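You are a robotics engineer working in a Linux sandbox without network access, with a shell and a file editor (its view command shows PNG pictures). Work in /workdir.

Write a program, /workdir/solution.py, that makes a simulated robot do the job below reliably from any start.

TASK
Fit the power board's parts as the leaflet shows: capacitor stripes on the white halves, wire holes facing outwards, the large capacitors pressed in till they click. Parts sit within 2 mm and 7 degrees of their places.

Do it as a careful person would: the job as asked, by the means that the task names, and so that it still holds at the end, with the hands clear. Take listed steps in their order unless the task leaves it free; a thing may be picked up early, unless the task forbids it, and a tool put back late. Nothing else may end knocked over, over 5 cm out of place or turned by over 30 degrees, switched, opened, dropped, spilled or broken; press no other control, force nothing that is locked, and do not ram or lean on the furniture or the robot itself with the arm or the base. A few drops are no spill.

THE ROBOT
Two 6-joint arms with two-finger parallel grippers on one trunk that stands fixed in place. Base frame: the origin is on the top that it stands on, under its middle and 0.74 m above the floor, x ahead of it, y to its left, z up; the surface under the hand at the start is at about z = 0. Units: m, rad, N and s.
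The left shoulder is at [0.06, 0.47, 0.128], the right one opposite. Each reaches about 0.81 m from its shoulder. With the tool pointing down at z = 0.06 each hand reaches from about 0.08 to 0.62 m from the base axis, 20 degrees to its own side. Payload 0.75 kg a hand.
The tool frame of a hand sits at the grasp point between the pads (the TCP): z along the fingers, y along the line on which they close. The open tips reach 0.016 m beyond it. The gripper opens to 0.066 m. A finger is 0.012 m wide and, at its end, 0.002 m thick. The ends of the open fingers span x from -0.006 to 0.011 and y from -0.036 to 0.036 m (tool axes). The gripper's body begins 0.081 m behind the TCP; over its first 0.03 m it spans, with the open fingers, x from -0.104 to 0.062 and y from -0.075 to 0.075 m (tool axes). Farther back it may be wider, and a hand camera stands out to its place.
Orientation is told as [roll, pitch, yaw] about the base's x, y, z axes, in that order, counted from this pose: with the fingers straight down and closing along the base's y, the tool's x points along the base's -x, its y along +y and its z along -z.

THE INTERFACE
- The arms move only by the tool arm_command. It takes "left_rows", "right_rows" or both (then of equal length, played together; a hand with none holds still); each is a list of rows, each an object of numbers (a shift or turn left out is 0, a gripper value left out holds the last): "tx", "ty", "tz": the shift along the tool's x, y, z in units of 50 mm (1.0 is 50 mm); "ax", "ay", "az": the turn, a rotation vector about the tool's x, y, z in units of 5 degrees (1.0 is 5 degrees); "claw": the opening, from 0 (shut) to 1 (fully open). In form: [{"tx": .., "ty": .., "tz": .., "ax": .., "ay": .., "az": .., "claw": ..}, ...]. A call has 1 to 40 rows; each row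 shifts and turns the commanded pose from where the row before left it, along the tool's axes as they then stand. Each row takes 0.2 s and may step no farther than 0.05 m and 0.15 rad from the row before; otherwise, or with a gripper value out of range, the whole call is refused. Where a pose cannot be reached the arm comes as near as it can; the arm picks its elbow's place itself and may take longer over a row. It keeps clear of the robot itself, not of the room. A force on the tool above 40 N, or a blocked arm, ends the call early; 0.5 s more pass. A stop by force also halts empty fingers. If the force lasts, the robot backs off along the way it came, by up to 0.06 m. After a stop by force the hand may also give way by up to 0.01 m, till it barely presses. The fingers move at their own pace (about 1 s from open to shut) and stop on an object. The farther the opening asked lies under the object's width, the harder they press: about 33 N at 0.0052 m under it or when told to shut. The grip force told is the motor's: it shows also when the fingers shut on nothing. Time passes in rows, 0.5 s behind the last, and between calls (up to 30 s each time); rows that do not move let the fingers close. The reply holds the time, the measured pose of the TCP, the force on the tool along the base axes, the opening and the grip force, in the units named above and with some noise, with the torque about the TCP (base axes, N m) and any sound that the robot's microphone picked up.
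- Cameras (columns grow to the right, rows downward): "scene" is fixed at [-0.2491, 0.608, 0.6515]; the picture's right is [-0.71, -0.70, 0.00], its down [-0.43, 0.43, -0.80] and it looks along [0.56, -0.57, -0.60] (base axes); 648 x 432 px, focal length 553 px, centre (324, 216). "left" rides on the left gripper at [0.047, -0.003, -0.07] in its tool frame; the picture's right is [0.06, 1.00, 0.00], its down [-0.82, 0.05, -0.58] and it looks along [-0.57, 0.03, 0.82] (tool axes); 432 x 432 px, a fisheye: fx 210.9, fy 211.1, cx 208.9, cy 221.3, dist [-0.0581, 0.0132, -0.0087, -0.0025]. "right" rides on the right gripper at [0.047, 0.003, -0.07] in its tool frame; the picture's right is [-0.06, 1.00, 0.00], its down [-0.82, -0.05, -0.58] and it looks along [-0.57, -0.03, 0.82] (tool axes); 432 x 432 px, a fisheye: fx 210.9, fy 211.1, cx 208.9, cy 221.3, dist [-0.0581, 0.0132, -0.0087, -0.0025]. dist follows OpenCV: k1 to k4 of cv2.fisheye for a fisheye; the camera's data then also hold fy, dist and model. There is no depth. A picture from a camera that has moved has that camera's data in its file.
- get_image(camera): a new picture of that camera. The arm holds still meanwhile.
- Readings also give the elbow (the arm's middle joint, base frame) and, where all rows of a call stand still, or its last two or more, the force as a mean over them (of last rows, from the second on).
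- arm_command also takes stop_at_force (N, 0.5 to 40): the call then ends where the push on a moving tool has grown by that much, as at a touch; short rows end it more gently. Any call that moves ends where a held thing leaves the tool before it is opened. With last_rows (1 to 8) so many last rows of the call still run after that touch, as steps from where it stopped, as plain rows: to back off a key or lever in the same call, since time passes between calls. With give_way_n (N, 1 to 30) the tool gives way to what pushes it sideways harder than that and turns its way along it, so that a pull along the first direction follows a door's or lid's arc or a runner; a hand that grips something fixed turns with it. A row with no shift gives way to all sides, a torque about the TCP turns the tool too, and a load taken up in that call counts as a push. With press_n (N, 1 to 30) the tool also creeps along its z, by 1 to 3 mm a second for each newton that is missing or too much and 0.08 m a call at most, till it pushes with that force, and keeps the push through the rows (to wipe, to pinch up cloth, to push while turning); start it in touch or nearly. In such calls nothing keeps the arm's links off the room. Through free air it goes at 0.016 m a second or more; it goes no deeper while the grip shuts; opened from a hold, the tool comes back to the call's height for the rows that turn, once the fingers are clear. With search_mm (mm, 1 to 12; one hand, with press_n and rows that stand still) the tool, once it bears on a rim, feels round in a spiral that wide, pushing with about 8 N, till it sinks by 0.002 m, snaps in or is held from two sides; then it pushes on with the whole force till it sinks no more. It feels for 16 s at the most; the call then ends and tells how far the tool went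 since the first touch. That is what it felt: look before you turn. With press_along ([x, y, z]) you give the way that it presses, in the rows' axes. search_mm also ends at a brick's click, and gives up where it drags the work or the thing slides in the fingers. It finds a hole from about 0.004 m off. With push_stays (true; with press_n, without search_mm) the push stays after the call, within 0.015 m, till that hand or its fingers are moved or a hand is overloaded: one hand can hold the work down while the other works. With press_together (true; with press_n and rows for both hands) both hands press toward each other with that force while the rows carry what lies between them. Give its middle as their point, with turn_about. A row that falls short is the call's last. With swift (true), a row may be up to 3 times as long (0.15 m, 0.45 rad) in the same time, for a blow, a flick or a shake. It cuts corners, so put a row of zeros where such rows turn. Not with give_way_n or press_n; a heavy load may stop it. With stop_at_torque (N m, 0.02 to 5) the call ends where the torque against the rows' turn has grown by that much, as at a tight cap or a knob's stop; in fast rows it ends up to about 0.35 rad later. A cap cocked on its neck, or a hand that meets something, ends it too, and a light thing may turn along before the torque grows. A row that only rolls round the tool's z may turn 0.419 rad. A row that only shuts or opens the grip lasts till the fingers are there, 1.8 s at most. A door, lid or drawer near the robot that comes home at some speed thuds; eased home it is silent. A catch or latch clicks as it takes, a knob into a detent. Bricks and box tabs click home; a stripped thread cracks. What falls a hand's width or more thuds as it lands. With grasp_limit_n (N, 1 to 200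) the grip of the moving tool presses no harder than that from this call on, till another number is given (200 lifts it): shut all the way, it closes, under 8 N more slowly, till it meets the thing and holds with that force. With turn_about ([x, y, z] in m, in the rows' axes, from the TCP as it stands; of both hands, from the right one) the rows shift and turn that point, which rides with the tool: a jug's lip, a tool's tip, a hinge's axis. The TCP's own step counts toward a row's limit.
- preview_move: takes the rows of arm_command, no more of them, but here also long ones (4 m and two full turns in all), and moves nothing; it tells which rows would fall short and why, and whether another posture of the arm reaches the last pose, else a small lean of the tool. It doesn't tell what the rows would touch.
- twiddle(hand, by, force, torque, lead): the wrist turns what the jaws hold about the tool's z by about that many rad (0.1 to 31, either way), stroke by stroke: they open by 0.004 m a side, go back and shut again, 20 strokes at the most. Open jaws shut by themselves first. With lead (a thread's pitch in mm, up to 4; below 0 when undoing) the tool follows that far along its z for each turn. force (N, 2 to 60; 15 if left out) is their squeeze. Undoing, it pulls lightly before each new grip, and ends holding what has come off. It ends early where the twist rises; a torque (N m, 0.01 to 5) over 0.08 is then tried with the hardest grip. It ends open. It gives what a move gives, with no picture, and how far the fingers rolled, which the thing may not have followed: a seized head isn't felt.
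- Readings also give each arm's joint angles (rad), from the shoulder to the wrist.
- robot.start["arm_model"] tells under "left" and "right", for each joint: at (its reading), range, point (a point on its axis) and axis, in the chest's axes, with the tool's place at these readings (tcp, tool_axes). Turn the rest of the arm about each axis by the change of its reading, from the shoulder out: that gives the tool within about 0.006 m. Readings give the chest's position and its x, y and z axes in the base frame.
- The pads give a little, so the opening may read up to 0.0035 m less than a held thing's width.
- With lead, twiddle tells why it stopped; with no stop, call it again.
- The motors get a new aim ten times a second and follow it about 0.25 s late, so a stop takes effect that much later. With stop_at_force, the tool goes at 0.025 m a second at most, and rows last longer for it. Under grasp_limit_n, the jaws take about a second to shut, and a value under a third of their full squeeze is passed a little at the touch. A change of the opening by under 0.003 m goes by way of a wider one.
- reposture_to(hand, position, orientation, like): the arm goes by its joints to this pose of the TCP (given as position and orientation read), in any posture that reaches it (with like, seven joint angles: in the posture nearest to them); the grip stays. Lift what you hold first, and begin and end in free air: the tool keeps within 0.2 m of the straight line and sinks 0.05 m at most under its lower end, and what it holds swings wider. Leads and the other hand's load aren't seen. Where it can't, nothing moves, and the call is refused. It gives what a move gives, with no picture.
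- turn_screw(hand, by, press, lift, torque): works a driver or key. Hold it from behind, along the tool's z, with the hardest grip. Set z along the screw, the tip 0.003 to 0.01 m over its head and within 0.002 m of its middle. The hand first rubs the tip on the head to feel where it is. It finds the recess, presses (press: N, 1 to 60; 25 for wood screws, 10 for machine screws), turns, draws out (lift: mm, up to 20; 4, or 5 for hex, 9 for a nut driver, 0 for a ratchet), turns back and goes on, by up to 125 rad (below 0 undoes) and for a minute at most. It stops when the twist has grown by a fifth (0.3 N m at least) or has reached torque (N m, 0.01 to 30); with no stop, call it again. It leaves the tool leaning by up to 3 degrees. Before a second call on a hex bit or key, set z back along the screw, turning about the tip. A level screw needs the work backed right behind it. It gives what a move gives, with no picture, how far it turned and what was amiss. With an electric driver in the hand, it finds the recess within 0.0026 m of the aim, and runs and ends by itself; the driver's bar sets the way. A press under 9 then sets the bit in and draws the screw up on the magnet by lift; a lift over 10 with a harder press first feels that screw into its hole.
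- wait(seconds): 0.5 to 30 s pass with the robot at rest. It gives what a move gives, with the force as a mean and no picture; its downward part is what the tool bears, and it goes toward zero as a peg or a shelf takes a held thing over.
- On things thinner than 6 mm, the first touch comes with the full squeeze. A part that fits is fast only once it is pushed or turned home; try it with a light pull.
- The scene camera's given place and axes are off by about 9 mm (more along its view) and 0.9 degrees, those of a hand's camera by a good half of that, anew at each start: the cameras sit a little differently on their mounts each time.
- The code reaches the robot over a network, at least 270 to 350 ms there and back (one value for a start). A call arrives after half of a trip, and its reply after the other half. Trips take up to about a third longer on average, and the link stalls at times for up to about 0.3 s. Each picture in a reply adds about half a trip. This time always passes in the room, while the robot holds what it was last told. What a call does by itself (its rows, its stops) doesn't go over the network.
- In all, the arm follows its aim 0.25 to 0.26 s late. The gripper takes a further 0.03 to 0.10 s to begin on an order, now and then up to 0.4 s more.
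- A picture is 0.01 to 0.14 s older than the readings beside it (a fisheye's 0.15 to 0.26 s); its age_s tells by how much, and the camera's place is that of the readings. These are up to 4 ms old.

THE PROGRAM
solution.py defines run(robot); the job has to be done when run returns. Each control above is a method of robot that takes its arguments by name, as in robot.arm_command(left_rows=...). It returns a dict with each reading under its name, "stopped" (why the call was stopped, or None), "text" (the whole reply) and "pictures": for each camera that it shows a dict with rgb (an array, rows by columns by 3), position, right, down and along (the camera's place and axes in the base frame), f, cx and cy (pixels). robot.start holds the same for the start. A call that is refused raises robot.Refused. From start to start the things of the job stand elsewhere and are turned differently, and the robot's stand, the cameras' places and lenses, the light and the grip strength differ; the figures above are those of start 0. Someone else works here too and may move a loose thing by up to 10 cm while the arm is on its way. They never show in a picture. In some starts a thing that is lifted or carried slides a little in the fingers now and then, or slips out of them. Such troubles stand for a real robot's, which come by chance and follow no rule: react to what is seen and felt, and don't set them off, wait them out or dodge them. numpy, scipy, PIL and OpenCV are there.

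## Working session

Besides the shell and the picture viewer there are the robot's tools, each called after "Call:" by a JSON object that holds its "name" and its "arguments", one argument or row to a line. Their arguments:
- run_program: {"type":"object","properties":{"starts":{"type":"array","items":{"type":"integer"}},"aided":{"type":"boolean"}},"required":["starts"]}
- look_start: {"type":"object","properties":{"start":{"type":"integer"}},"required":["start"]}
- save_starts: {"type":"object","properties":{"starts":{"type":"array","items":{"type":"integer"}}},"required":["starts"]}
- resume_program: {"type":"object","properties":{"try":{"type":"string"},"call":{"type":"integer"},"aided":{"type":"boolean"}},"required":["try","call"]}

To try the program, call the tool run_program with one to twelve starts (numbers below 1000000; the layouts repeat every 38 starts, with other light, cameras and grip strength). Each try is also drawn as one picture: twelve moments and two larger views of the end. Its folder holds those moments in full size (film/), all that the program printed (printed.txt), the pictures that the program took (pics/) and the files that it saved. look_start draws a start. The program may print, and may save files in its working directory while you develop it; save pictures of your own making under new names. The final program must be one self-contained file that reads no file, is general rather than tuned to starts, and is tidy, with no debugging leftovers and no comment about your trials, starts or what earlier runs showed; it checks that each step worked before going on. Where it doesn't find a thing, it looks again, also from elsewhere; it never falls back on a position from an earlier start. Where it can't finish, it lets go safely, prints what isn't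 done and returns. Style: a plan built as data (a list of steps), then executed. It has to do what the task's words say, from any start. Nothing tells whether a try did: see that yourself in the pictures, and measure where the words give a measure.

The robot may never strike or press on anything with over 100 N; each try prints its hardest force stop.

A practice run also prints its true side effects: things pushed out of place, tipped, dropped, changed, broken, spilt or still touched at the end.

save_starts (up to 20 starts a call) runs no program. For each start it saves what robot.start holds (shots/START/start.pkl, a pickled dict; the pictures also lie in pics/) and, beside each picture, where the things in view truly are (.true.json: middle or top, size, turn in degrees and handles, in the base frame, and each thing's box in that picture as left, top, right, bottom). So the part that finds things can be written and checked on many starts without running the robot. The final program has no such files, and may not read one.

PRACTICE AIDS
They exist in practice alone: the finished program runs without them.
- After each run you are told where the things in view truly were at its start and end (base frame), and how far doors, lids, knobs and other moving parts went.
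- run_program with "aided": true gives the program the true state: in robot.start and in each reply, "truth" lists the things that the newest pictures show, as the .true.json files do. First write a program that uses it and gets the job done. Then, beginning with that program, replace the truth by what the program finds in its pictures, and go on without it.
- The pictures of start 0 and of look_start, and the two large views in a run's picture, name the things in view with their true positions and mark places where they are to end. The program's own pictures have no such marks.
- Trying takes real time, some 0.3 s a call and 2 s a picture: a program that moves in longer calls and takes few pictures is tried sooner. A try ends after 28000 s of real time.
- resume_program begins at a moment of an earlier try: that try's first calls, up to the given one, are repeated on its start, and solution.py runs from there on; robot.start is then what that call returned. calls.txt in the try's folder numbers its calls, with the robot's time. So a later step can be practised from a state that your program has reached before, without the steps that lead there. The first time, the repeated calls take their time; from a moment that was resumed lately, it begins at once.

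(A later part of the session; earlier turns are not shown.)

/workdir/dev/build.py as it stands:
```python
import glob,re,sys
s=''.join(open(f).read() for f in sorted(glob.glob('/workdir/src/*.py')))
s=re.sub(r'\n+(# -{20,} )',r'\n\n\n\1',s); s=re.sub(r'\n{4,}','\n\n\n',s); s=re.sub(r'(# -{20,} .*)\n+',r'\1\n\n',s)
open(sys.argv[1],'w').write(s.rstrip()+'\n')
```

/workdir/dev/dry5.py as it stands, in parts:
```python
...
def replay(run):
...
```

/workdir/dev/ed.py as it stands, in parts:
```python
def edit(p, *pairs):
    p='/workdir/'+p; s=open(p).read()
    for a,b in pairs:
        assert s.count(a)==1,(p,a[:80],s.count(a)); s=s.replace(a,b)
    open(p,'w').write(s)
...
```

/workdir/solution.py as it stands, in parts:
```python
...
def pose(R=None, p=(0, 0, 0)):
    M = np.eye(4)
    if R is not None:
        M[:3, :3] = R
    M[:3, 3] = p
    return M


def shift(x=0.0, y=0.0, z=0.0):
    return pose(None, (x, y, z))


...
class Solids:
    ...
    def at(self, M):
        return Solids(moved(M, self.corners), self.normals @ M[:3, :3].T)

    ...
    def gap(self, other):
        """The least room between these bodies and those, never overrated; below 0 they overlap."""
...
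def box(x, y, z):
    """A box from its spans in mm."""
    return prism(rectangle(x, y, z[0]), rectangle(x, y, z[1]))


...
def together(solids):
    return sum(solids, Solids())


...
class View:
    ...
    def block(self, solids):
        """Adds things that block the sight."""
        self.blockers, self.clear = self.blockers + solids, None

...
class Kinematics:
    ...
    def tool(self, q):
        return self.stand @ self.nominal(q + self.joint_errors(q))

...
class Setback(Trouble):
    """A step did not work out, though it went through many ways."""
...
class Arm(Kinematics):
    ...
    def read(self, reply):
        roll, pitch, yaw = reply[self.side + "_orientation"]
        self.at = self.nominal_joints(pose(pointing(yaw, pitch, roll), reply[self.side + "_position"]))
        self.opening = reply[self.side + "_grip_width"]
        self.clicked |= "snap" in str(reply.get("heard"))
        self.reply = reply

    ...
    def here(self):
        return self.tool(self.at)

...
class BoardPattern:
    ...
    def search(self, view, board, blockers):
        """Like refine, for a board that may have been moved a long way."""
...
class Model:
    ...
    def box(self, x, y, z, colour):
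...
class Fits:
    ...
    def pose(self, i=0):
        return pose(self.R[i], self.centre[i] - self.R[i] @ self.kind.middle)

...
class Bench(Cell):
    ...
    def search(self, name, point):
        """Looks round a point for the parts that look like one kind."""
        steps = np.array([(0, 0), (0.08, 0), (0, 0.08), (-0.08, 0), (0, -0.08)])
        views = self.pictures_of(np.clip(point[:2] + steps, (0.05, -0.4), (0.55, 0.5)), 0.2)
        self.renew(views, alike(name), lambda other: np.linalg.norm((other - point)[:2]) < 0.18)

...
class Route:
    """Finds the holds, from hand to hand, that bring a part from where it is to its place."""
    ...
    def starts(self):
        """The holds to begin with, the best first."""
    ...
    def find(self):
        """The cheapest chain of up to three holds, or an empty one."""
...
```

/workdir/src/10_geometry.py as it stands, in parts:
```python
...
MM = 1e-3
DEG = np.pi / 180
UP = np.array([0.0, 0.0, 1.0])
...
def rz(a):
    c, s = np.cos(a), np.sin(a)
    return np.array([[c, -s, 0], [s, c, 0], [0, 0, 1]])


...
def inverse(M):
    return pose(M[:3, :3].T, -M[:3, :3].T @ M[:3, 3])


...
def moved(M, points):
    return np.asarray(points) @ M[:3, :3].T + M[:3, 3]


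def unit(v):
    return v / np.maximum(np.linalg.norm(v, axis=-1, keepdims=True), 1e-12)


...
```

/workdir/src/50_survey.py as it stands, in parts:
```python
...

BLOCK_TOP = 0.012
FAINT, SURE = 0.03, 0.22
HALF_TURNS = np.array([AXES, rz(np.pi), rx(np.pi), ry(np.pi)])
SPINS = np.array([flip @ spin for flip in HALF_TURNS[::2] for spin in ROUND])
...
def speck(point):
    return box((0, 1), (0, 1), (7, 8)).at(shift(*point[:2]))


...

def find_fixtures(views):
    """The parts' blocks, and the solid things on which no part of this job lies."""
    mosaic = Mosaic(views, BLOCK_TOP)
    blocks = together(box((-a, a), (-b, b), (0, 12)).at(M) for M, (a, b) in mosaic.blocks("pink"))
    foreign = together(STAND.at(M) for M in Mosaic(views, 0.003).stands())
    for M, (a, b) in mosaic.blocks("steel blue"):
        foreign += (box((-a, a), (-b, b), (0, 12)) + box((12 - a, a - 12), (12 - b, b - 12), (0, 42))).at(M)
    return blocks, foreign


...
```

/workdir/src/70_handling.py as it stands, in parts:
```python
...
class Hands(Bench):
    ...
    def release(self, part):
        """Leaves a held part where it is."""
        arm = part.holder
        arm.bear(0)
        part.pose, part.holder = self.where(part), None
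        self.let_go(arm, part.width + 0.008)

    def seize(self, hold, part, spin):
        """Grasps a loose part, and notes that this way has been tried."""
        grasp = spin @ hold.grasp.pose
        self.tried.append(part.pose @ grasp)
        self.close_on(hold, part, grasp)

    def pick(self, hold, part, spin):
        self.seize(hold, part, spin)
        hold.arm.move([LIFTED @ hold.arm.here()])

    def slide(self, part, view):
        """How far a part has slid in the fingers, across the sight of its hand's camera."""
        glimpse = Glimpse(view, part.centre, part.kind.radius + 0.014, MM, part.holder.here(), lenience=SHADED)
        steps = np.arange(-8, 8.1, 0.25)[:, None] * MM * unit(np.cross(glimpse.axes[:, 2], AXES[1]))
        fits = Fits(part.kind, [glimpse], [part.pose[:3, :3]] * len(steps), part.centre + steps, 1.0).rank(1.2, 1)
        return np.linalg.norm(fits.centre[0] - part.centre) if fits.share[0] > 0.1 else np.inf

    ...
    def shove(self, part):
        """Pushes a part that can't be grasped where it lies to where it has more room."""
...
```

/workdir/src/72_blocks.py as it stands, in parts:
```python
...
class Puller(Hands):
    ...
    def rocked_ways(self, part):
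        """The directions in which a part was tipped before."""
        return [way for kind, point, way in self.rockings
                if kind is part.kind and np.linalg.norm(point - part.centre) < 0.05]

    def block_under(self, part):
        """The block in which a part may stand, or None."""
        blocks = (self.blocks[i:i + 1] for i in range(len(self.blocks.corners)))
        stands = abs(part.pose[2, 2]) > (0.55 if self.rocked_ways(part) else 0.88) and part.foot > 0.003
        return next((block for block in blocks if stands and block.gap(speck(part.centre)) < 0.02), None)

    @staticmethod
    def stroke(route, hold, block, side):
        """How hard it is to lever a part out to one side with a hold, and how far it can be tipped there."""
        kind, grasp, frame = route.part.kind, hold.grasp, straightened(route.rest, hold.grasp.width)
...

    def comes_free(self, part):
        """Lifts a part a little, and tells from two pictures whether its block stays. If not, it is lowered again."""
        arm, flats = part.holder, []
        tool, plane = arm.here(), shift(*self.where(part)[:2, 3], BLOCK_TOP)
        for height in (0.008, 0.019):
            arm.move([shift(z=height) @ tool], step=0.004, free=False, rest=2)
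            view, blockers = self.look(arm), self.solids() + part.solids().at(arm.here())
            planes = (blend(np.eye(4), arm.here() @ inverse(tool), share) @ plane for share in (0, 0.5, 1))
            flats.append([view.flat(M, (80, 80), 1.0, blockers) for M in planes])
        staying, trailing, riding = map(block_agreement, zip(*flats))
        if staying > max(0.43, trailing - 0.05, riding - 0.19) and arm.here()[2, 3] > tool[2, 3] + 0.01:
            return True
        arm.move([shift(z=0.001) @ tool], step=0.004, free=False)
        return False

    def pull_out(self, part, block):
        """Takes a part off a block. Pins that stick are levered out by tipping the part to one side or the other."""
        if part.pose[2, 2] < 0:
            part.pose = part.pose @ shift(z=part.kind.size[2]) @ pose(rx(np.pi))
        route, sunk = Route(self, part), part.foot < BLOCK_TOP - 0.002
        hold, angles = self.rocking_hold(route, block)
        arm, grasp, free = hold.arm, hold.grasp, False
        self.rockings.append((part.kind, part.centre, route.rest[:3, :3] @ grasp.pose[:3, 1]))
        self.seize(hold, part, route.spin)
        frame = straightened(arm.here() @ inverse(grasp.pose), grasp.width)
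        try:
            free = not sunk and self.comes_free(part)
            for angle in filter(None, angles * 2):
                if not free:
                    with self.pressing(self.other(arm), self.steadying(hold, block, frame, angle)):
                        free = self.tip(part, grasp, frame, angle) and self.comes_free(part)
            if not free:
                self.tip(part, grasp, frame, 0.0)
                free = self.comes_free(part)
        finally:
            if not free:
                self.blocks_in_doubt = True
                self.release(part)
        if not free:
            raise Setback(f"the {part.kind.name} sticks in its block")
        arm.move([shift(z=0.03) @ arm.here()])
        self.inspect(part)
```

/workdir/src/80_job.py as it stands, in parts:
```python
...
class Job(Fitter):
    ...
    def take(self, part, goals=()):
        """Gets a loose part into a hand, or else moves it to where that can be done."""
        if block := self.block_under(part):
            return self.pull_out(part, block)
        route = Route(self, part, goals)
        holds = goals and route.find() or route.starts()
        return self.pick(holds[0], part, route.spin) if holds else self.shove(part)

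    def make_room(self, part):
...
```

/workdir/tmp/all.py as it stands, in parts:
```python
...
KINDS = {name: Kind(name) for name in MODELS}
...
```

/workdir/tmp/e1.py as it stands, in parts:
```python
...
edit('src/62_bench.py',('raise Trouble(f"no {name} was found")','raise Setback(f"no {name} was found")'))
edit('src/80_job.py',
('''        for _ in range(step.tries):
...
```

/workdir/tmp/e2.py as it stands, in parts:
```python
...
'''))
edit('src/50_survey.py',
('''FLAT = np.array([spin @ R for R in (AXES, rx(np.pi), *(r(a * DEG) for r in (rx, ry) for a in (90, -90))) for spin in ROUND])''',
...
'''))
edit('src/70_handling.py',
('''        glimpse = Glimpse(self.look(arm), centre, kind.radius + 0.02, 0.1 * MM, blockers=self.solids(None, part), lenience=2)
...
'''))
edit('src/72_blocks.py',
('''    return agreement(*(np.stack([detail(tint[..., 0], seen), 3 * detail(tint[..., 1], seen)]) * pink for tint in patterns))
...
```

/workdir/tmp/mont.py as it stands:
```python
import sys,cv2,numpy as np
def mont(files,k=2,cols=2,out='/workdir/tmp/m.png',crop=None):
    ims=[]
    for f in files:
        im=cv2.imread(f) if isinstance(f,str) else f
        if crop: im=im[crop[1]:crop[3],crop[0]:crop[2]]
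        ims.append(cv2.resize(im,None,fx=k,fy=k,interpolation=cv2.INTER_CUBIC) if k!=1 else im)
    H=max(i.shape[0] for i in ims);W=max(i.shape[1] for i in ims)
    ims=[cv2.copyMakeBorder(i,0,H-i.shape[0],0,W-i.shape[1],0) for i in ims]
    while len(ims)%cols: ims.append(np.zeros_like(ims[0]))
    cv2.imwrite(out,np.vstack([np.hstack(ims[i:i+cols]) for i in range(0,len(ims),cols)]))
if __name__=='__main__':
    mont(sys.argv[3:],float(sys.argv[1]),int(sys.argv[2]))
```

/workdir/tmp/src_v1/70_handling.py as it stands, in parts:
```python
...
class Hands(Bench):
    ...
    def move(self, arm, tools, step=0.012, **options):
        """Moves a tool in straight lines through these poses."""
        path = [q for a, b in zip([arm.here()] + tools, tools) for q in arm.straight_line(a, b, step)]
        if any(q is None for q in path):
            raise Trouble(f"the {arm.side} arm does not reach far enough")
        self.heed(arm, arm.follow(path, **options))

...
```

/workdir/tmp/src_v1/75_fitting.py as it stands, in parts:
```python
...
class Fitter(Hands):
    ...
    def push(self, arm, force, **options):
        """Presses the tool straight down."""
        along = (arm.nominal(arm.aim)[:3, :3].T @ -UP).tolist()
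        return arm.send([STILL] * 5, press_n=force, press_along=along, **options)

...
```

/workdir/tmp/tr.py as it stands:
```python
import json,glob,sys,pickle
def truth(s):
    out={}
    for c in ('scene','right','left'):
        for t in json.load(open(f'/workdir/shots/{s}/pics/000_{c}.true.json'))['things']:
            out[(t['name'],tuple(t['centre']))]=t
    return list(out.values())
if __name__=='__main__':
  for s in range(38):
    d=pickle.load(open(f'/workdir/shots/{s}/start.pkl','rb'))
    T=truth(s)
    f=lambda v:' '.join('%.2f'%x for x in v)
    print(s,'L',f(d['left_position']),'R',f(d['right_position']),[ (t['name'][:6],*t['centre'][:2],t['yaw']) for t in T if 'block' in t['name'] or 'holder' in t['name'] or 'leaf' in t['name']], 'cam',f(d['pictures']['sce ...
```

```bash
cd /workdir; grep -n "class Trouble" -A22 src/*.py | head -50; cat dev/dry5.py; cd dev; cat > z1.py <<'E'
from lib import *
for s in range(38):
    try: T=truth(s)
    except Exception as e: print(s,e); continue
    B=[t for t in T if 'parts block' in t['name']]
    L=[(t['name'],np.round(np.array(t['centre'])*1000).tolist(),t['tilt'],t['foot_top_z']) for t in T if t['name'] in KINDS and t['centre'][1]>-0.44 and t['tilt']>25 and t['foot_top_z'][0]>0.002]
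    print(s,[(np.round(np.array(t['centre'][:2])*1000).tolist(),np.round(np.array(t['size'][:2])*1000).tolist(),round(t['yaw'])) for t in B if min(t['size'][:2])<0.09 and t['centre'][1]>-0.44],L)
E
python z1.py
```

```text
src/35_arm.py:10:class Trouble(Exception):
src/35_arm.py-11-    """A step did not work out. That uses up so many of its tries."""
src/35_arm.py-12-    tries = 1
src/35_arm.py-13-
src/35_arm.py-14-
src/35_arm.py-15-class Setback(Trouble):
src/35_arm.py-16-    """A step did not work out, though it went through many ways."""
src/35_arm.py-17-    tries = 3
src/35_arm.py-18-
src/35_arm.py-19-
src/35_arm.py-20-class Cramped(Trouble):
src/35_arm.py-21-    """There is no room to get at a part."""
src/35_arm.py-22-
src/35_arm.py-23-
src/35_arm.py-24-class Arm(Kinematics):
src/35_arm.py-25-    """Drives one arm. The aims lead the motors by as much as friction and weight hold them back."""
src/35_arm.py-26-
src/35_arm.py-27-    FRICTION = np.array([0.0022, 0.0025, 0.002, 0.0035, 0.0035, 0.003])
src/35_arm.py-28-    LOADED_FRICTION = np.array([0.0, 0.00975, 0.0055, 0.0, 0.0, 0.0])
src/35_arm.py-29-    SAG = np.array([0.0, 0.0165, 0.0075, 0.0, 0.001, 0.0])
src/35_arm.py-30-    SCATTER = np.array([0.0017, 0.003, 0.003, 0.0025, 0.0025, 0.0025])
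src/35_arm.py-31-    STIFFNESS = np.array([43, 265, 227, 14, 37, 14])
src/35_arm.py-32-
from dry import *
def replay(run):
    L=pickle.load(open(f'/workdir/runs/{run}/log.pkl','rb')); job=Job(Fake(L['start']))
    for a in job.arms: a.set_errors(L['extra']['errors'][a.side]); a.at=a.aim=job.parking(a)
    sc=[p for w,c,p in L['extra']['kept'] if w=='scene'][0]
    job.calibration=Calibration(job.arms,L['extra']['board'])
    C=sc['fixtures']; job.corners=C
    job.blocks=together(prism(c[:4]/MM,c[4:8]/MM) for c in C[3:-3] if abs(c[:,2].max()-0.012)<1e-4); job.foreign=together(prism(c[:4]/MM,c[4:8]/MM) for c in C[3:-3] if abs(c[:,2].max()-0.012)>1e-4)
    job.move_board(job.board)
    for n,P,odds in sc['parts']: p=Part(KINDS[n],P); p.odds=odds; job.parts.append(p)
    return job
if __name__=='__main__':
    job=replay('025_start2')
    for c in job.corners: print((c[:4,:2]/MM).round().tolist(),c[:,2].max())
    for p in job.parts: print(p.kind.name,(p.centre/MM).round(),round(p.certainty,2))
    print([t for t in truth(2) if 'block' in t['name'] or 'holder' in t['name']])
0 [] []
1 [] []
2 [] []
3 [([325.0, -215.0], [60.0, 230.0], -90)] []
4 [] []
5 [] []
6 [] []
7 [] []
8 [] []
9 [] []
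10 [([325.0, -215.0], [60.0, 230.0], -90)] []
11 [([325.0, -215.0], [60.0, 230.0], -90)] []
12 [] []
13 [([325.0, -165.0], [60.0, 230.0], -90)] []
14 [] []
15 [([325.0, -215.0], [60.0, 230.0], -90)] []
16 [] []
17 [] []
18 [([325.0, -215.0], [60.0, 230.0], -90)] []
19 [] []
20 [([228.0, -118.0], [60.0, 230.0], -92)] []
21 [] []
22 [] []
23 [([287.0, -192.0], [60.0, 230.0], -88)] [('heat sink', [159.0, -215.0, 16.0], 90, [0.009, 0.022])]
24 [] []
25 [] []
26 [([325.0, -215.0], [60.0, 230.0], -90)] []
27 [] []
28 [] []
29 [([325.0, -165.0], [60.0, 230.0], -90)] []
30 [] []
31 [([292.0, -216.0], [60.0, 230.0], -94)] []
32 [] []
33 [] []
34 [] []
35 [] []
36 [] []
37 [] []
```

```bash
cd /workdir; cat src/46_kinds.py src/75_fitting.py; ls runs | tail -30
```

```text
UNPOLARISED = ("film capacitor", "buzzer", "choke")


class Kind:
    """One sort of part. Its frame lies in the middle of its underside, with the pins along -z."""

    def __init__(self, name):
        self.name, self.pins = name, pin_points(name)
        self.model = MODELS[name].pins(PINS[name])
        self.round = not self.model.boxes
        self.turns = (0, 180) if name in UNPOLARISED else (0,)
        corners = np.array([[(-r, r), (-r, r), z] for r, *z in self.model.drums] + self.model.boxes)
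        low, high = corners[..., 0].min(0), corners[..., 1].max(0)
        self.size, self.middle = (high - low) * MM, (high + low) / 2 * MM
        self.radius = np.linalg.norm(self.size) / 2
        self.shoulder = self.size[2] if self.round else self.model.boxes[0][2, 1] * MM
        spans = [(self.pins[:, i].min() / MM - 0.7, self.pins[:, i].max() / MM + 0.7) for i in (0, 1)]
        self.body = column(high[0], (0, high[2])) if self.round else box(*zip(low, high))
        self.solids = self.body + box(*spans, (-PIN_LENGTH, 0))

    def grips(self):
        """The spins of the lines along which fingers may close on it, each with how far aside from its middle."""
        if self.name == "heat sink":
            return [(0, 0.0), (90, -0.0135), (90, 0.0135)]
        return [(spin, 0.0) for spin in range(0, 180, 30 if self.round else 90)]

    def lowest(self, R):
        """How far the part reaches below its middle in each of these turns."""
        up = R[:, 2]
        reach = abs(up) @ self.size / 2
        if self.round:
            reach = np.hypot(up[:, 0], up[:, 1]) * self.size[0] / 2 + abs(up[:, 2]) * self.size[2] / 2
        return np.maximum(reach, (up @ (self.middle + UP * PIN_DEPTH - self.pins).T).max(1))


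KINDS = {name: Kind(name) for name in MODELS}


class Part:
    """A part with its pose: in the room, or in the tool frame of the arm that holds it."""

    def __init__(self, kind, pose):
        self.kind, self.pose, self.odds = kind, pose, {kind.name: 1.0}
        self.holder, self.fitted = None, False
        self.width, self.measured, self.passes, self.troubles = 0.0, False, 0, 0

    @property
    def loose(self):
        return not self.holder and not self.fitted

    @property
    def foot(self):
        """The height of its lowest point."""
        return self.centre[2] - self.kind.lowest(self.pose[None, :3, :3])[0]

    @property
    def certainty(self):
        return self.odds[self.kind.name]

    @property
    def centre(self):
        return moved(self.pose, self.kind.middle)

    def solids(self):
        return self.kind.solids.at(self.pose)


# ---------------------------------------------------------------- fitting a part to the board

PIN_TIPS = shift(z=-PIN_DEPTH)
ENTERED = 0.0028
CLICKING = "large capacitor"


@dataclass(eq=False)
class Place:
    """A place of the leaflet, the part that is in it, and whether that was seen to sit well."""
    name: str
    x: float
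    y: float
    degrees: float
    part: Part = None
    clicked: bool = False
    done: bool = False

    def __str__(self):
        return f"the {self.name} at ({self.x}, {self.y}) mm of the board"

    def poses(self, board):
        """The poses in which a part is right here."""
        return [board @ place_pose(self.x, self.y, self.degrees + angle) for angle in KINDS[self.name].turns]

    def nearest(self, board, M):
        """The right pose that is turned most like this one."""
        return min(self.poses(board), key=lambda right: apart(right, M)[1])


class HoleSearch:
    """Where the holes may lie beside the aim, after the pins have missed them at some points."""

    STEP = 0.25 * MM
    GRID = np.stack(np.meshgrid(*[np.arange(-20, 21) * STEP] * 2), -1)

    def __init__(self):
        squared = (self.GRID ** 2).sum(-1)
        self.odds = np.exp(-squared / (2 * (0.7 * MM) ** 2)) + 0.04 * np.exp(-squared / (2 * (1.8 * MM) ** 2))

    def missed(self, point):
        self.odds *= 1 - 0.9 / (1 + (np.linalg.norm(self.GRID - point, axis=-1) / MM) ** 8)

    def best(self):
        return self.GRID.reshape(-1, 2)[cv2.GaussianBlur(self.odds, (0, 0), 0.9 * MM / self.STEP).argmax()]


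class Fitter(Puller):
    """Puts held parts into the board and sees to it that they sit well."""

    def peck(self, part, aim):
        """Sets a part's pins down lightly on a point of the board. Tells where their tips end up."""
        arm, tips = part.holder, part.pose @ PIN_TIPS
        arm.move([shift(z=0.005) @ aim @ inverse(tips)], rest=1)
        arm.settle(aim, within(1.3, 0.45, 0.45), tips, loose=(1,), tries=6)
        arm.sink(tips, aim[2, 3] - PIN_DEPTH)
        for force, least in zip((9, 14) if part.kind.name == CLICKING else (3, 7), (-np.inf, 0.0012)):
            if least < aim[2, 3] - (arm.here() @ tips)[2, 3] < ENTERED:
                arm.bear(force, tips)
        return (arm.here() @ tips)[:3, 3]

    def press(self, arm, tip, place):
        """Presses a part home: lightly, or ever harder till it clicks. A stop by force ends that."""
        with suppress(Trouble):
            for force in (10, 16, 21, 25) if place.name == CLICKING else (7,):
                if force < 12 or not (arm.clicked or place.clicked):
                    arm.bear(force, tip)
        place.clicked |= arm.clicked

    def find_holes(self, part, goal):
        """Tries points round a held part's place till its pins go in. It gives up if the part has slid."""
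        arm, local, search = part.holder, inverse(self.board) @ goal, HoleSearch()
        self.travel(arm, arm.reach(LIFTED @ goal @ inverse(part.pose)), rest=2)
        for _ in range(1 + part.troubles):
            view = self.look(arm)
            self.track_board(view)
            goal = self.board @ local
            if self.slide(part, view) > 0.0011:
                return False
            for _ in range(3):
                tips = moved(inverse(goal), self.peck(part, goal @ shift(*search.best())))
                if tips[2] < -ENTERED:
                    return True
                search.missed(tips[:2])
            arm.move([shift(z=0.014) @ goal @ inverse(part.pose)], rest=1)
        part.troubles += 1
        return False

    def insert(self, part, place, goal):
        """Presses a held part home and lets go. If its pins don't go in, it has to be measured again."""
        arm = part.holder
        arm.clicked = place.clicked = False
        if self.find_holes(part, goal):
            self.press(arm, part.pose, place)
            place.part, part.fitted = part, True
            self.release(part)
        else:
            part.measured = False
            arm.move([LIFTED @ goal @ inverse(part.pose)])

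    def seating(self, place, views):
        """Where a fitted part is seen to be, in its place's frame, or None if it does not show there."""
        part, kind = place.part, place.part.kind
        goal = place.nearest(self.board, part.pose)
        centre, neighbours = moved(goal, kind.middle), self.solids(None, part)
        glimpses = [Glimpse(view, centre, kind.radius + 0.016, 0.3 * MM, blockers=neighbours, lenience=SHADED)
                    for view in views]
        centres = centre + np.arange(4)[:, None] * 0.002 * UP
        fits = Fits(kind, glimpses, [goal[:3, :3]] * 4, centres, [0.08, 0.08, 0.05, 0.0015, 0.0015, 0.003])
        fits.vary(HALF_TURNS[:2]).shake(3, 0.06, 0.001)
        fits.bonus = 22.0 * len(views) * (np.einsum("hij,ij->h", fits.R, goal[:3, :3]) > 2)
        fits.draw(3, 2, 1.5, 1.2, 1).rank(1, 1)
        if fits.share[0] < 0.15:
            return None
        return inverse(place.nearest(self.board, fits.pose())) @ fits.pose()

    def press_home(self, place, seen):
        """Presses on a fitted part's top with shut fingers."""
        part = place.part
        top = (place.poses(self.board)[0] @ shift(z=seen[2, 3] + part.kind.size[2]))[:3, 3]
        if plan := self.poking(self.arms, [top + UP * 0.003], self.scenery(part)):
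            arm, (tool,) = plan
            arm.clicked = False
            self.touch(arm, tool, 0.006 + seen[2, 3])
            self.press(arm, FINGERTIPS, place)
            arm.move([LIFTED @ tool])

    def confirm(self, place, views=()):
        """Looks whether a part sits well. It is pressed if it stands high, and counts as loose if it is astray."""
        views, point = list(views), moved(place.poses(self.board)[0], place.part.kind.middle)
        for pressed in (False, True):
            for count in (2, 4):
                for _ in range(count - len(views)):
                    views += filter(None, [self.look_at(self.nearest_arm(point), point, 0.13, views)])
                seen = self.seating(place, views)
                if sits_well(seen, pressed):
                    break
            if sits_well(seen, pressed) and (pressed or place.clicked or place.name != CLICKING):
                place.done, place.part.pose = True, place.nearest(self.board, place.part.pose)
                return
            if pressed or seen is None or np.hypot(*seen[:2, 3]) > 0.003 or apart(seen, np.eye(4))[1] > 20 * DEG:
                break
            self.press_home(place, seen)
            views = []
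        place.part.fitted, place.part, place.done = False, None, False
        self.board_in_doubt = True
        raise Trouble(f"{place} does not sit well")


def sits_well(seen, pressed=False):
    """Whether a part is seen to be at its place. Heights show least well, so one that was pressed may seem higher."""
    return (seen is not None and np.hypot(*seen[:2, 3]) < 0.0018 and seen[2, 3] < (0.0025 if pressed else 0.0014)
            and apart(seen, np.eye(4))[1] < 5.5 * DEG)
031_start92
031_start93
031_start94
031_start96
031_start97
031_start98
032_start114
032_start117
032_start119
032_start121
032_start122
032_start124
032_start126
032_start127
032_start137
032_start139
032_start140
032_start145
033_start118
033_start156
033_start175
033_start23
033_start4
033_start61
033_start80
033_start99
034_start118
034_start156
034_start4
034_start80
```

```bash
cd /workdir/dev; cat > z2.py <<'E'
from ed import *
edit('src/50_survey.py',
('''def find_fixtures(views):
''','''def block_body(M, a, b):
    """A block from the outline of its pink. A narrow one goes on under the label on its end that faces the robot."""
    spans, along = np.array([(-a, a), (-b, b)]), int(b > a)
    if min(a, b) < 45:
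        spans[along] += (-LABEL, 0) if M[0, along] > 0 else (0, LABEL)
    return box(*spans, (0, 12)).at(M)


def find_fixtures(views):
'''),
('''together(box((-a, a), (-b, b), (0, 12)).at(M) for M, (a, b) in mosaic.blocks("pink"))''',
 '''together(block_body(M, *halves) for M, halves in mosaic.blocks("pink"))'''),
('''BLOCK_TOP = 0.012
''','''BLOCK_TOP = 0.012
LABEL = 12
'''))
edit('src/72_blocks.py',
('''    def block_under(self, part):
        """The block in which a part may stand, or None."""
        blocks = (self.blocks[i:i + 1] for i in range(len(self.blocks.corners)))
        stands = abs(part.pose[2, 2]) > (0.55 if self.rocked_ways(part) else 0.88) and part.foot > 0.003
        return next((block for block in blocks if stands and block.gap(speck(part.centre)) < 0.02), None)
''','''    def block_under(self, part):
        """The block in which a part may stick, or None."""
        blocks = (self.blocks[i:i + 1] for i in range(len(self.blocks.corners)))
        return next((block for block in blocks if part.foot > 0.003 and block.gap(speck(part.centre)) < 0.02), None)

    def stands(self, part):
        """Whether a part is upright, or leans no more than tipping it may have left it."""
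        return abs(part.pose[2, 2]) > (0.55 if self.rocked_ways(part) else 0.88)
'''),
('''    def comes_free(self, part):
''','''    def comes_free(self, part, proof=0.43):
'''),
('''max(0.43, trailing''','''max(proof, trailing'''),
('''    def pull_out(self, part, block):
''','''    def lift_off(self, hold, part, spin):
        """Picks up a part that lies on a block, unless the block is seen to come along."""
        self.seize(hold, part, spin)
        if not self.comes_free(part, proof=-1.0):
            self.blocks_in_doubt = True
            self.release(part)
            raise Setback(f"the {part.kind.name} is caught in its block")
        hold.arm.move([shift(z=0.03) @ hold.arm.here()])

    def pull_out(self, part, block):
'''))
edit('src/70_handling.py',
('''    def slide(self, part, view):
''','''    def defies(self, part):
        """Whether a part has withstood several grasps where it lies, and as many again for each push."""
        grasps = sum(np.linalg.norm(tool[:3, 3] - part.centre) < part.kind.radius + 0.005 for tool in self.tried)
        return grasps >= 3 + 3 * sum(np.linalg.norm(point - part.centre) < 0.05 for point in self.poked)

    def slide(self, part, view):
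'''))
edit('src/80_job.py',
('''        if block := self.block_under(part):
            return self.pull_out(part, block)
        route = Route(self, part, goals)
        holds = goals and route.find() or route.starts()
        return self.pick(holds[0], part, route.spin) if holds else self.shove(part)
''','''        block = self.block_under(part)
        if block and self.stands(part):
            return self.pull_out(part, block)
        if not block and self.defies(part):
            with suppress(Cramped):
                return self.shove(part)
        route = Route(self, part, goals)
        holds = goals and route.find() or route.starts()
        if not holds:
            return self.shove(part)
        return (self.lift_off if block else self.pick)(holds[0], part, route.spin)
'''))
E
python z2.py; cd ..; python dev/build.py /workdir/solution.py; awk 'length>120' solution.py | head; python -m pyflakes solution.py 2>&1 | head; cat dev/lib.py | head -30; ls runs/032_start126 runs/031_start92; sed -n 1,40p dev/sv8.py
```

```text
python3.13: No module named pyflakes
import glob as _g, os as _o
_o.environ.setdefault('OPENBLAS_NUM_THREADS','1')
for _f in sorted(_g.glob('/workdir/src/*.py')): exec(compile(open(_f).read(),_f,'exec'))
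import sys,glob,json,pickle
sys.path.insert(0,'/workdir/tmp')
from mont import mont
from tr import truth
np.set_printoptions(precision=3,suppress=True,linewidth=200)
def save(name,im,k=1):
    if k!=1: im=cv2.resize(im,None,fx=k,fy=k,interpolation=cv2.INTER_CUBIC)
    cv2.imwrite('/workdir/tmp/'+name+'.png',np.ascontiguousarray(im[...,::-1] if im.ndim==3 else im))
def load_old(run):
    L=pickle.load(open(f'/workdir/runs/{run}/log.pkl','rb')); out=[]; last=L['start']
    K={h:Kinematics(h,L['start']) for h in SIDE}
    for e in L['log']:
        if e['kind']=='pic':
            v=View(e['rep']['pictures'][e['cam']]); v.read=last; v.tag=e.get('tag'); v.truth=e['rep'].get('truth'); out.append(v); v.name=e['cam']
            if e['cam'] in K:
                v.arm=K[e['cam']]; v.joints=v.arm.nominal_joints(v.told@inverse(v.arm.told_mount)); v.opening=last[e['cam']+'_grip_width']
        else: last=e['rep']
    return L,K,out
def load(run):
    L=pickle.load(open(f'/workdir/runs/{run}/log.pkl','rb')); out=[]; last=L['start']
    K={h:Kinematics(h,L['start']) for h in SIDE}
    files=sorted((f for f in glob.glob(f'/workdir/runs/{run}/pics/*.png') if not f.split('/')[-1].startswith('000_')),key=lambda f:int(f.split('/')[-1].split('_')[0]))
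    for h in K:
        if 'errors' in L['extra']: K[h].set_errors(L['extra']['errors'][h])
    for i,e in enumerate(L['log']):
        if e['kind']=='pic':
            p=e['rep']['pictures'][e['cam']]
runs/031_start92:
calls.txt
film
film.png
log.pkl
pics
printed.txt
solution.py
trace.txt

runs/032_start126:
calls.txt
film
film.png
pics
printed.txt
solution.py
from sv2 import *
ims=[]
for run,p,name in (('024_start2',(0.216,0.247,0.024),'small capacitor'),('024_start6',(0.284,0.220,0.024),'small capacitor'),('024_start5',(0.243,0.321,0.024),'small capacitor')):
    L,job,views=get(run); p=np.array(p); ch=best_views(views,p,3)
    G=[Glimpse(v,p,0.03,MM) for v in ch]; f=fit_resting(KINDS[name],G,p,[BLOCK_TOP]); explain(f); print(f.share[0],f.centre[0])
    ims+=[fit(overlay(f,n,k=5,plain=pl),200) for n in range(3) for pl in (True,False)]
sheet(ims,6)
```

```bash
cd /workdir/dev; cat > z3.py <<'E'
from dry5 import *
for d in sorted(glob.glob('/workdir/runs/0[23][1-5]_start*/log.pkl')):
    run=d.split('/')[-2]
    try: job=replay(run)
    except Exception as e: continue
    s=int(run.split('start')[1])%38
    B=[t for t in truth(s) if 'parts block' in t['name'] and t['centre'][1]>-0.44]
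    for c in job.blocks.corners:
        e1,e2=c[1]-c[0],c[3]-c[0]; a,b=np.linalg.norm(e1)/2/MM,np.linalg.norm(e2)/2/MM
        M=pose(np.stack([unit(e1),unit(e2),UP],1),c[:4].mean(0))
        if min(a,b)<50:
            n=block_body(M,a,b).corners[0][:4]
            t=min(B,key=lambda t:np.linalg.norm(np.array(t['centre'][:2])-M[:2,3]),default=None)
            out=''
            if t:
                T=pose(rz(t['yaw']*DEG),(*t['centre'][:2],0)); l=moved(inverse(T),n)/MM; o=moved(inverse(T),c[:4])/MM
                out=(np.round(np.array(t['size'][:2])*500).tolist(),round(t['yaw']),'old',o[:,:2].min(0).round(),o[:,:2].max(0).round(),'new',l[:,:2].min(0).round(),l[:,:2].max(0).round())
            print(run,s,round(a),round(b),*out)
E
python z3.py; (python dry6.py 025_start4 024_start35 025_start1 > /workdir/tmp/d6.txt 2>&1 &) ; python dry.py 12 23 3; sleep 5; cat /workdir/tmp/d6.txt
```

```text
022_start0 0 30 110 [102.0, 122.0] -90 old [ 442. -113.] [502. 106.] new [ 442. -125.] [502. 106.]
022_start2 2 31 108
022_start4 4 111 32
024_start0 0 31 110 [102.0, 122.0] -90 old [ 442. -113.] [504. 106.] new [ 442. -125.] [504. 106.]
024_start15 15 110 32 [30.0, 115.0] -90 old [ -34. -104.] [ 32. 117.] new [ -34. -116.] [ 32. 117.]
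024_start19 19 111 32
024_start2 2 31 110
024_start20 20 32 111 [30.0, 115.0] -92 old [ -33. -106.] [ 35. 116.] new [ -33. -118.] [ 35. 116.]
024_start27 27 32 110
024_start29 29 31 110 [30.0, 115.0] -90 old [ -33. -109.] [ 29. 111.] new [ -33. -121.] [ 29. 111.]
024_start34 34 111 32 [102.0, 122.0] -90 old [ 438. -145.] [533.  83.] new [ 438. -157.] [534.  83.]
024_start35 35 32 109
024_start4 4 111 32
024_start5 5 32 110
024_start6 6 111 32
025_start1 1 111 32
025_start10 10 110 32 [30.0, 115.0] -90 old [ -35. -102.] [ 32. 119.] new [ -35. -114.] [ 32. 119.]
025_start12 12 31 108
025_start13 13 32 110 [30.0, 115.0] -90 old [-33. -96.] [ 31. 124.] new [ -33. -108.] [ 31. 124.]
025_start2 2 31 108
025_start3 3 31 110 [30.0, 115.0] -90 old [ -34. -101.] [ 29. 118.] new [ -34. -113.] [ 29. 118.]
025_start4 4 111 32
025_start5 5 32 110
025_start7 7 31 108
025_start8 8 110 32 [102.0, 122.0] -90 old [ 436. -106.] [504. 115.] new [ 436. -118.] [505. 115.]
031_start104 28 31 110
031_start108 32 31 110 [102.0, 122.0] -90 old [ 411. -118.] [473. 102.] new [ 411. -130.] [473. 102.]
031_start109 33 31 110
031_start110 34 111 32 [102.0, 122.0] -90 old [ 438. -145.] [532.  83.] new [ 438. -157.] [534.  83.]
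031_start111 35 32 110
031_start113 37 110 32 [102.0, 122.0] -90 old [ 423. -200.] [537.  30.] new [ 423. -212.] [540.  30.]
031_start92 16 31 110
031_start93 17 31 110 [102.0, 122.0] -90 old [ 442. -111.] [504. 109.] new [ 442. -123.] [504. 109.]
031_start94 18 32 110 [30.0, 115.0] -90 old [ -32. -101.] [ 35. 119.] new [ -32. -113.] [ 35. 119.]
031_start96 20 32 111 [30.0, 115.0] -92 old [ -34. -107.] [ 34. 116.] new [ -34. -119.] [ 34. 116.]
031_start97 21 31 110 [102.0, 122.0] -90 old [ 438. -112.] [501. 108.] new [ 438. -124.] [501. 108.]
031_start98 22 32 110
12 NONE(0) film capacitor [340.  20.   5.] 1:1 2:5 NONE(0) screw terminal [ 26. 104.   6.] 1:0 2:6 2:7 1:0 1:0 2:4 1:0 2:4 2:4 2:4 cpu 11
23 2:4 1:1 NONE(0) screw terminal [286. 406.   6.] - 2:5 2:5 2:6 1:0 1:0 1:0 1:0 2:6 2:4 2:4 cpu 10
3 2:5 1:1 2:4 2:5 1:0 2:5 2:6 2:4 1:0 1:0 1:0 2:4 2:4 2:4 cpu 11
025_start4 heat sink [ 277. -236.] right -38 sup 22 [ 446. -190.   21.] t56 True | 38 sup 41 NONE cpu 5.5
024_start35 heat sink [ 394. -188.] right 30 sup 27 [ 184. -155.   21.] t15 True | -46 sup 2 [ 181. -158.   21.] t15 True cpu 5.0
025_start1 power relay [ 258. -180.] right 46 sup 95  | -46 sup 97  cpu 0.2
```

```bash
cd /workdir; cp solution.py bak/solution_clean_0245.py; rm -rf bak/src_0245; cp -r src bak/src_0245; python -c "
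import ast;s=open('solution.py').read();ast.parse(s);print(len(s.splitlines()))
import re;print([l for l in s.splitlines() if re.search(r'open\(|pickle|truth|imwrite',l)])"
```

```text
3018
[]
```

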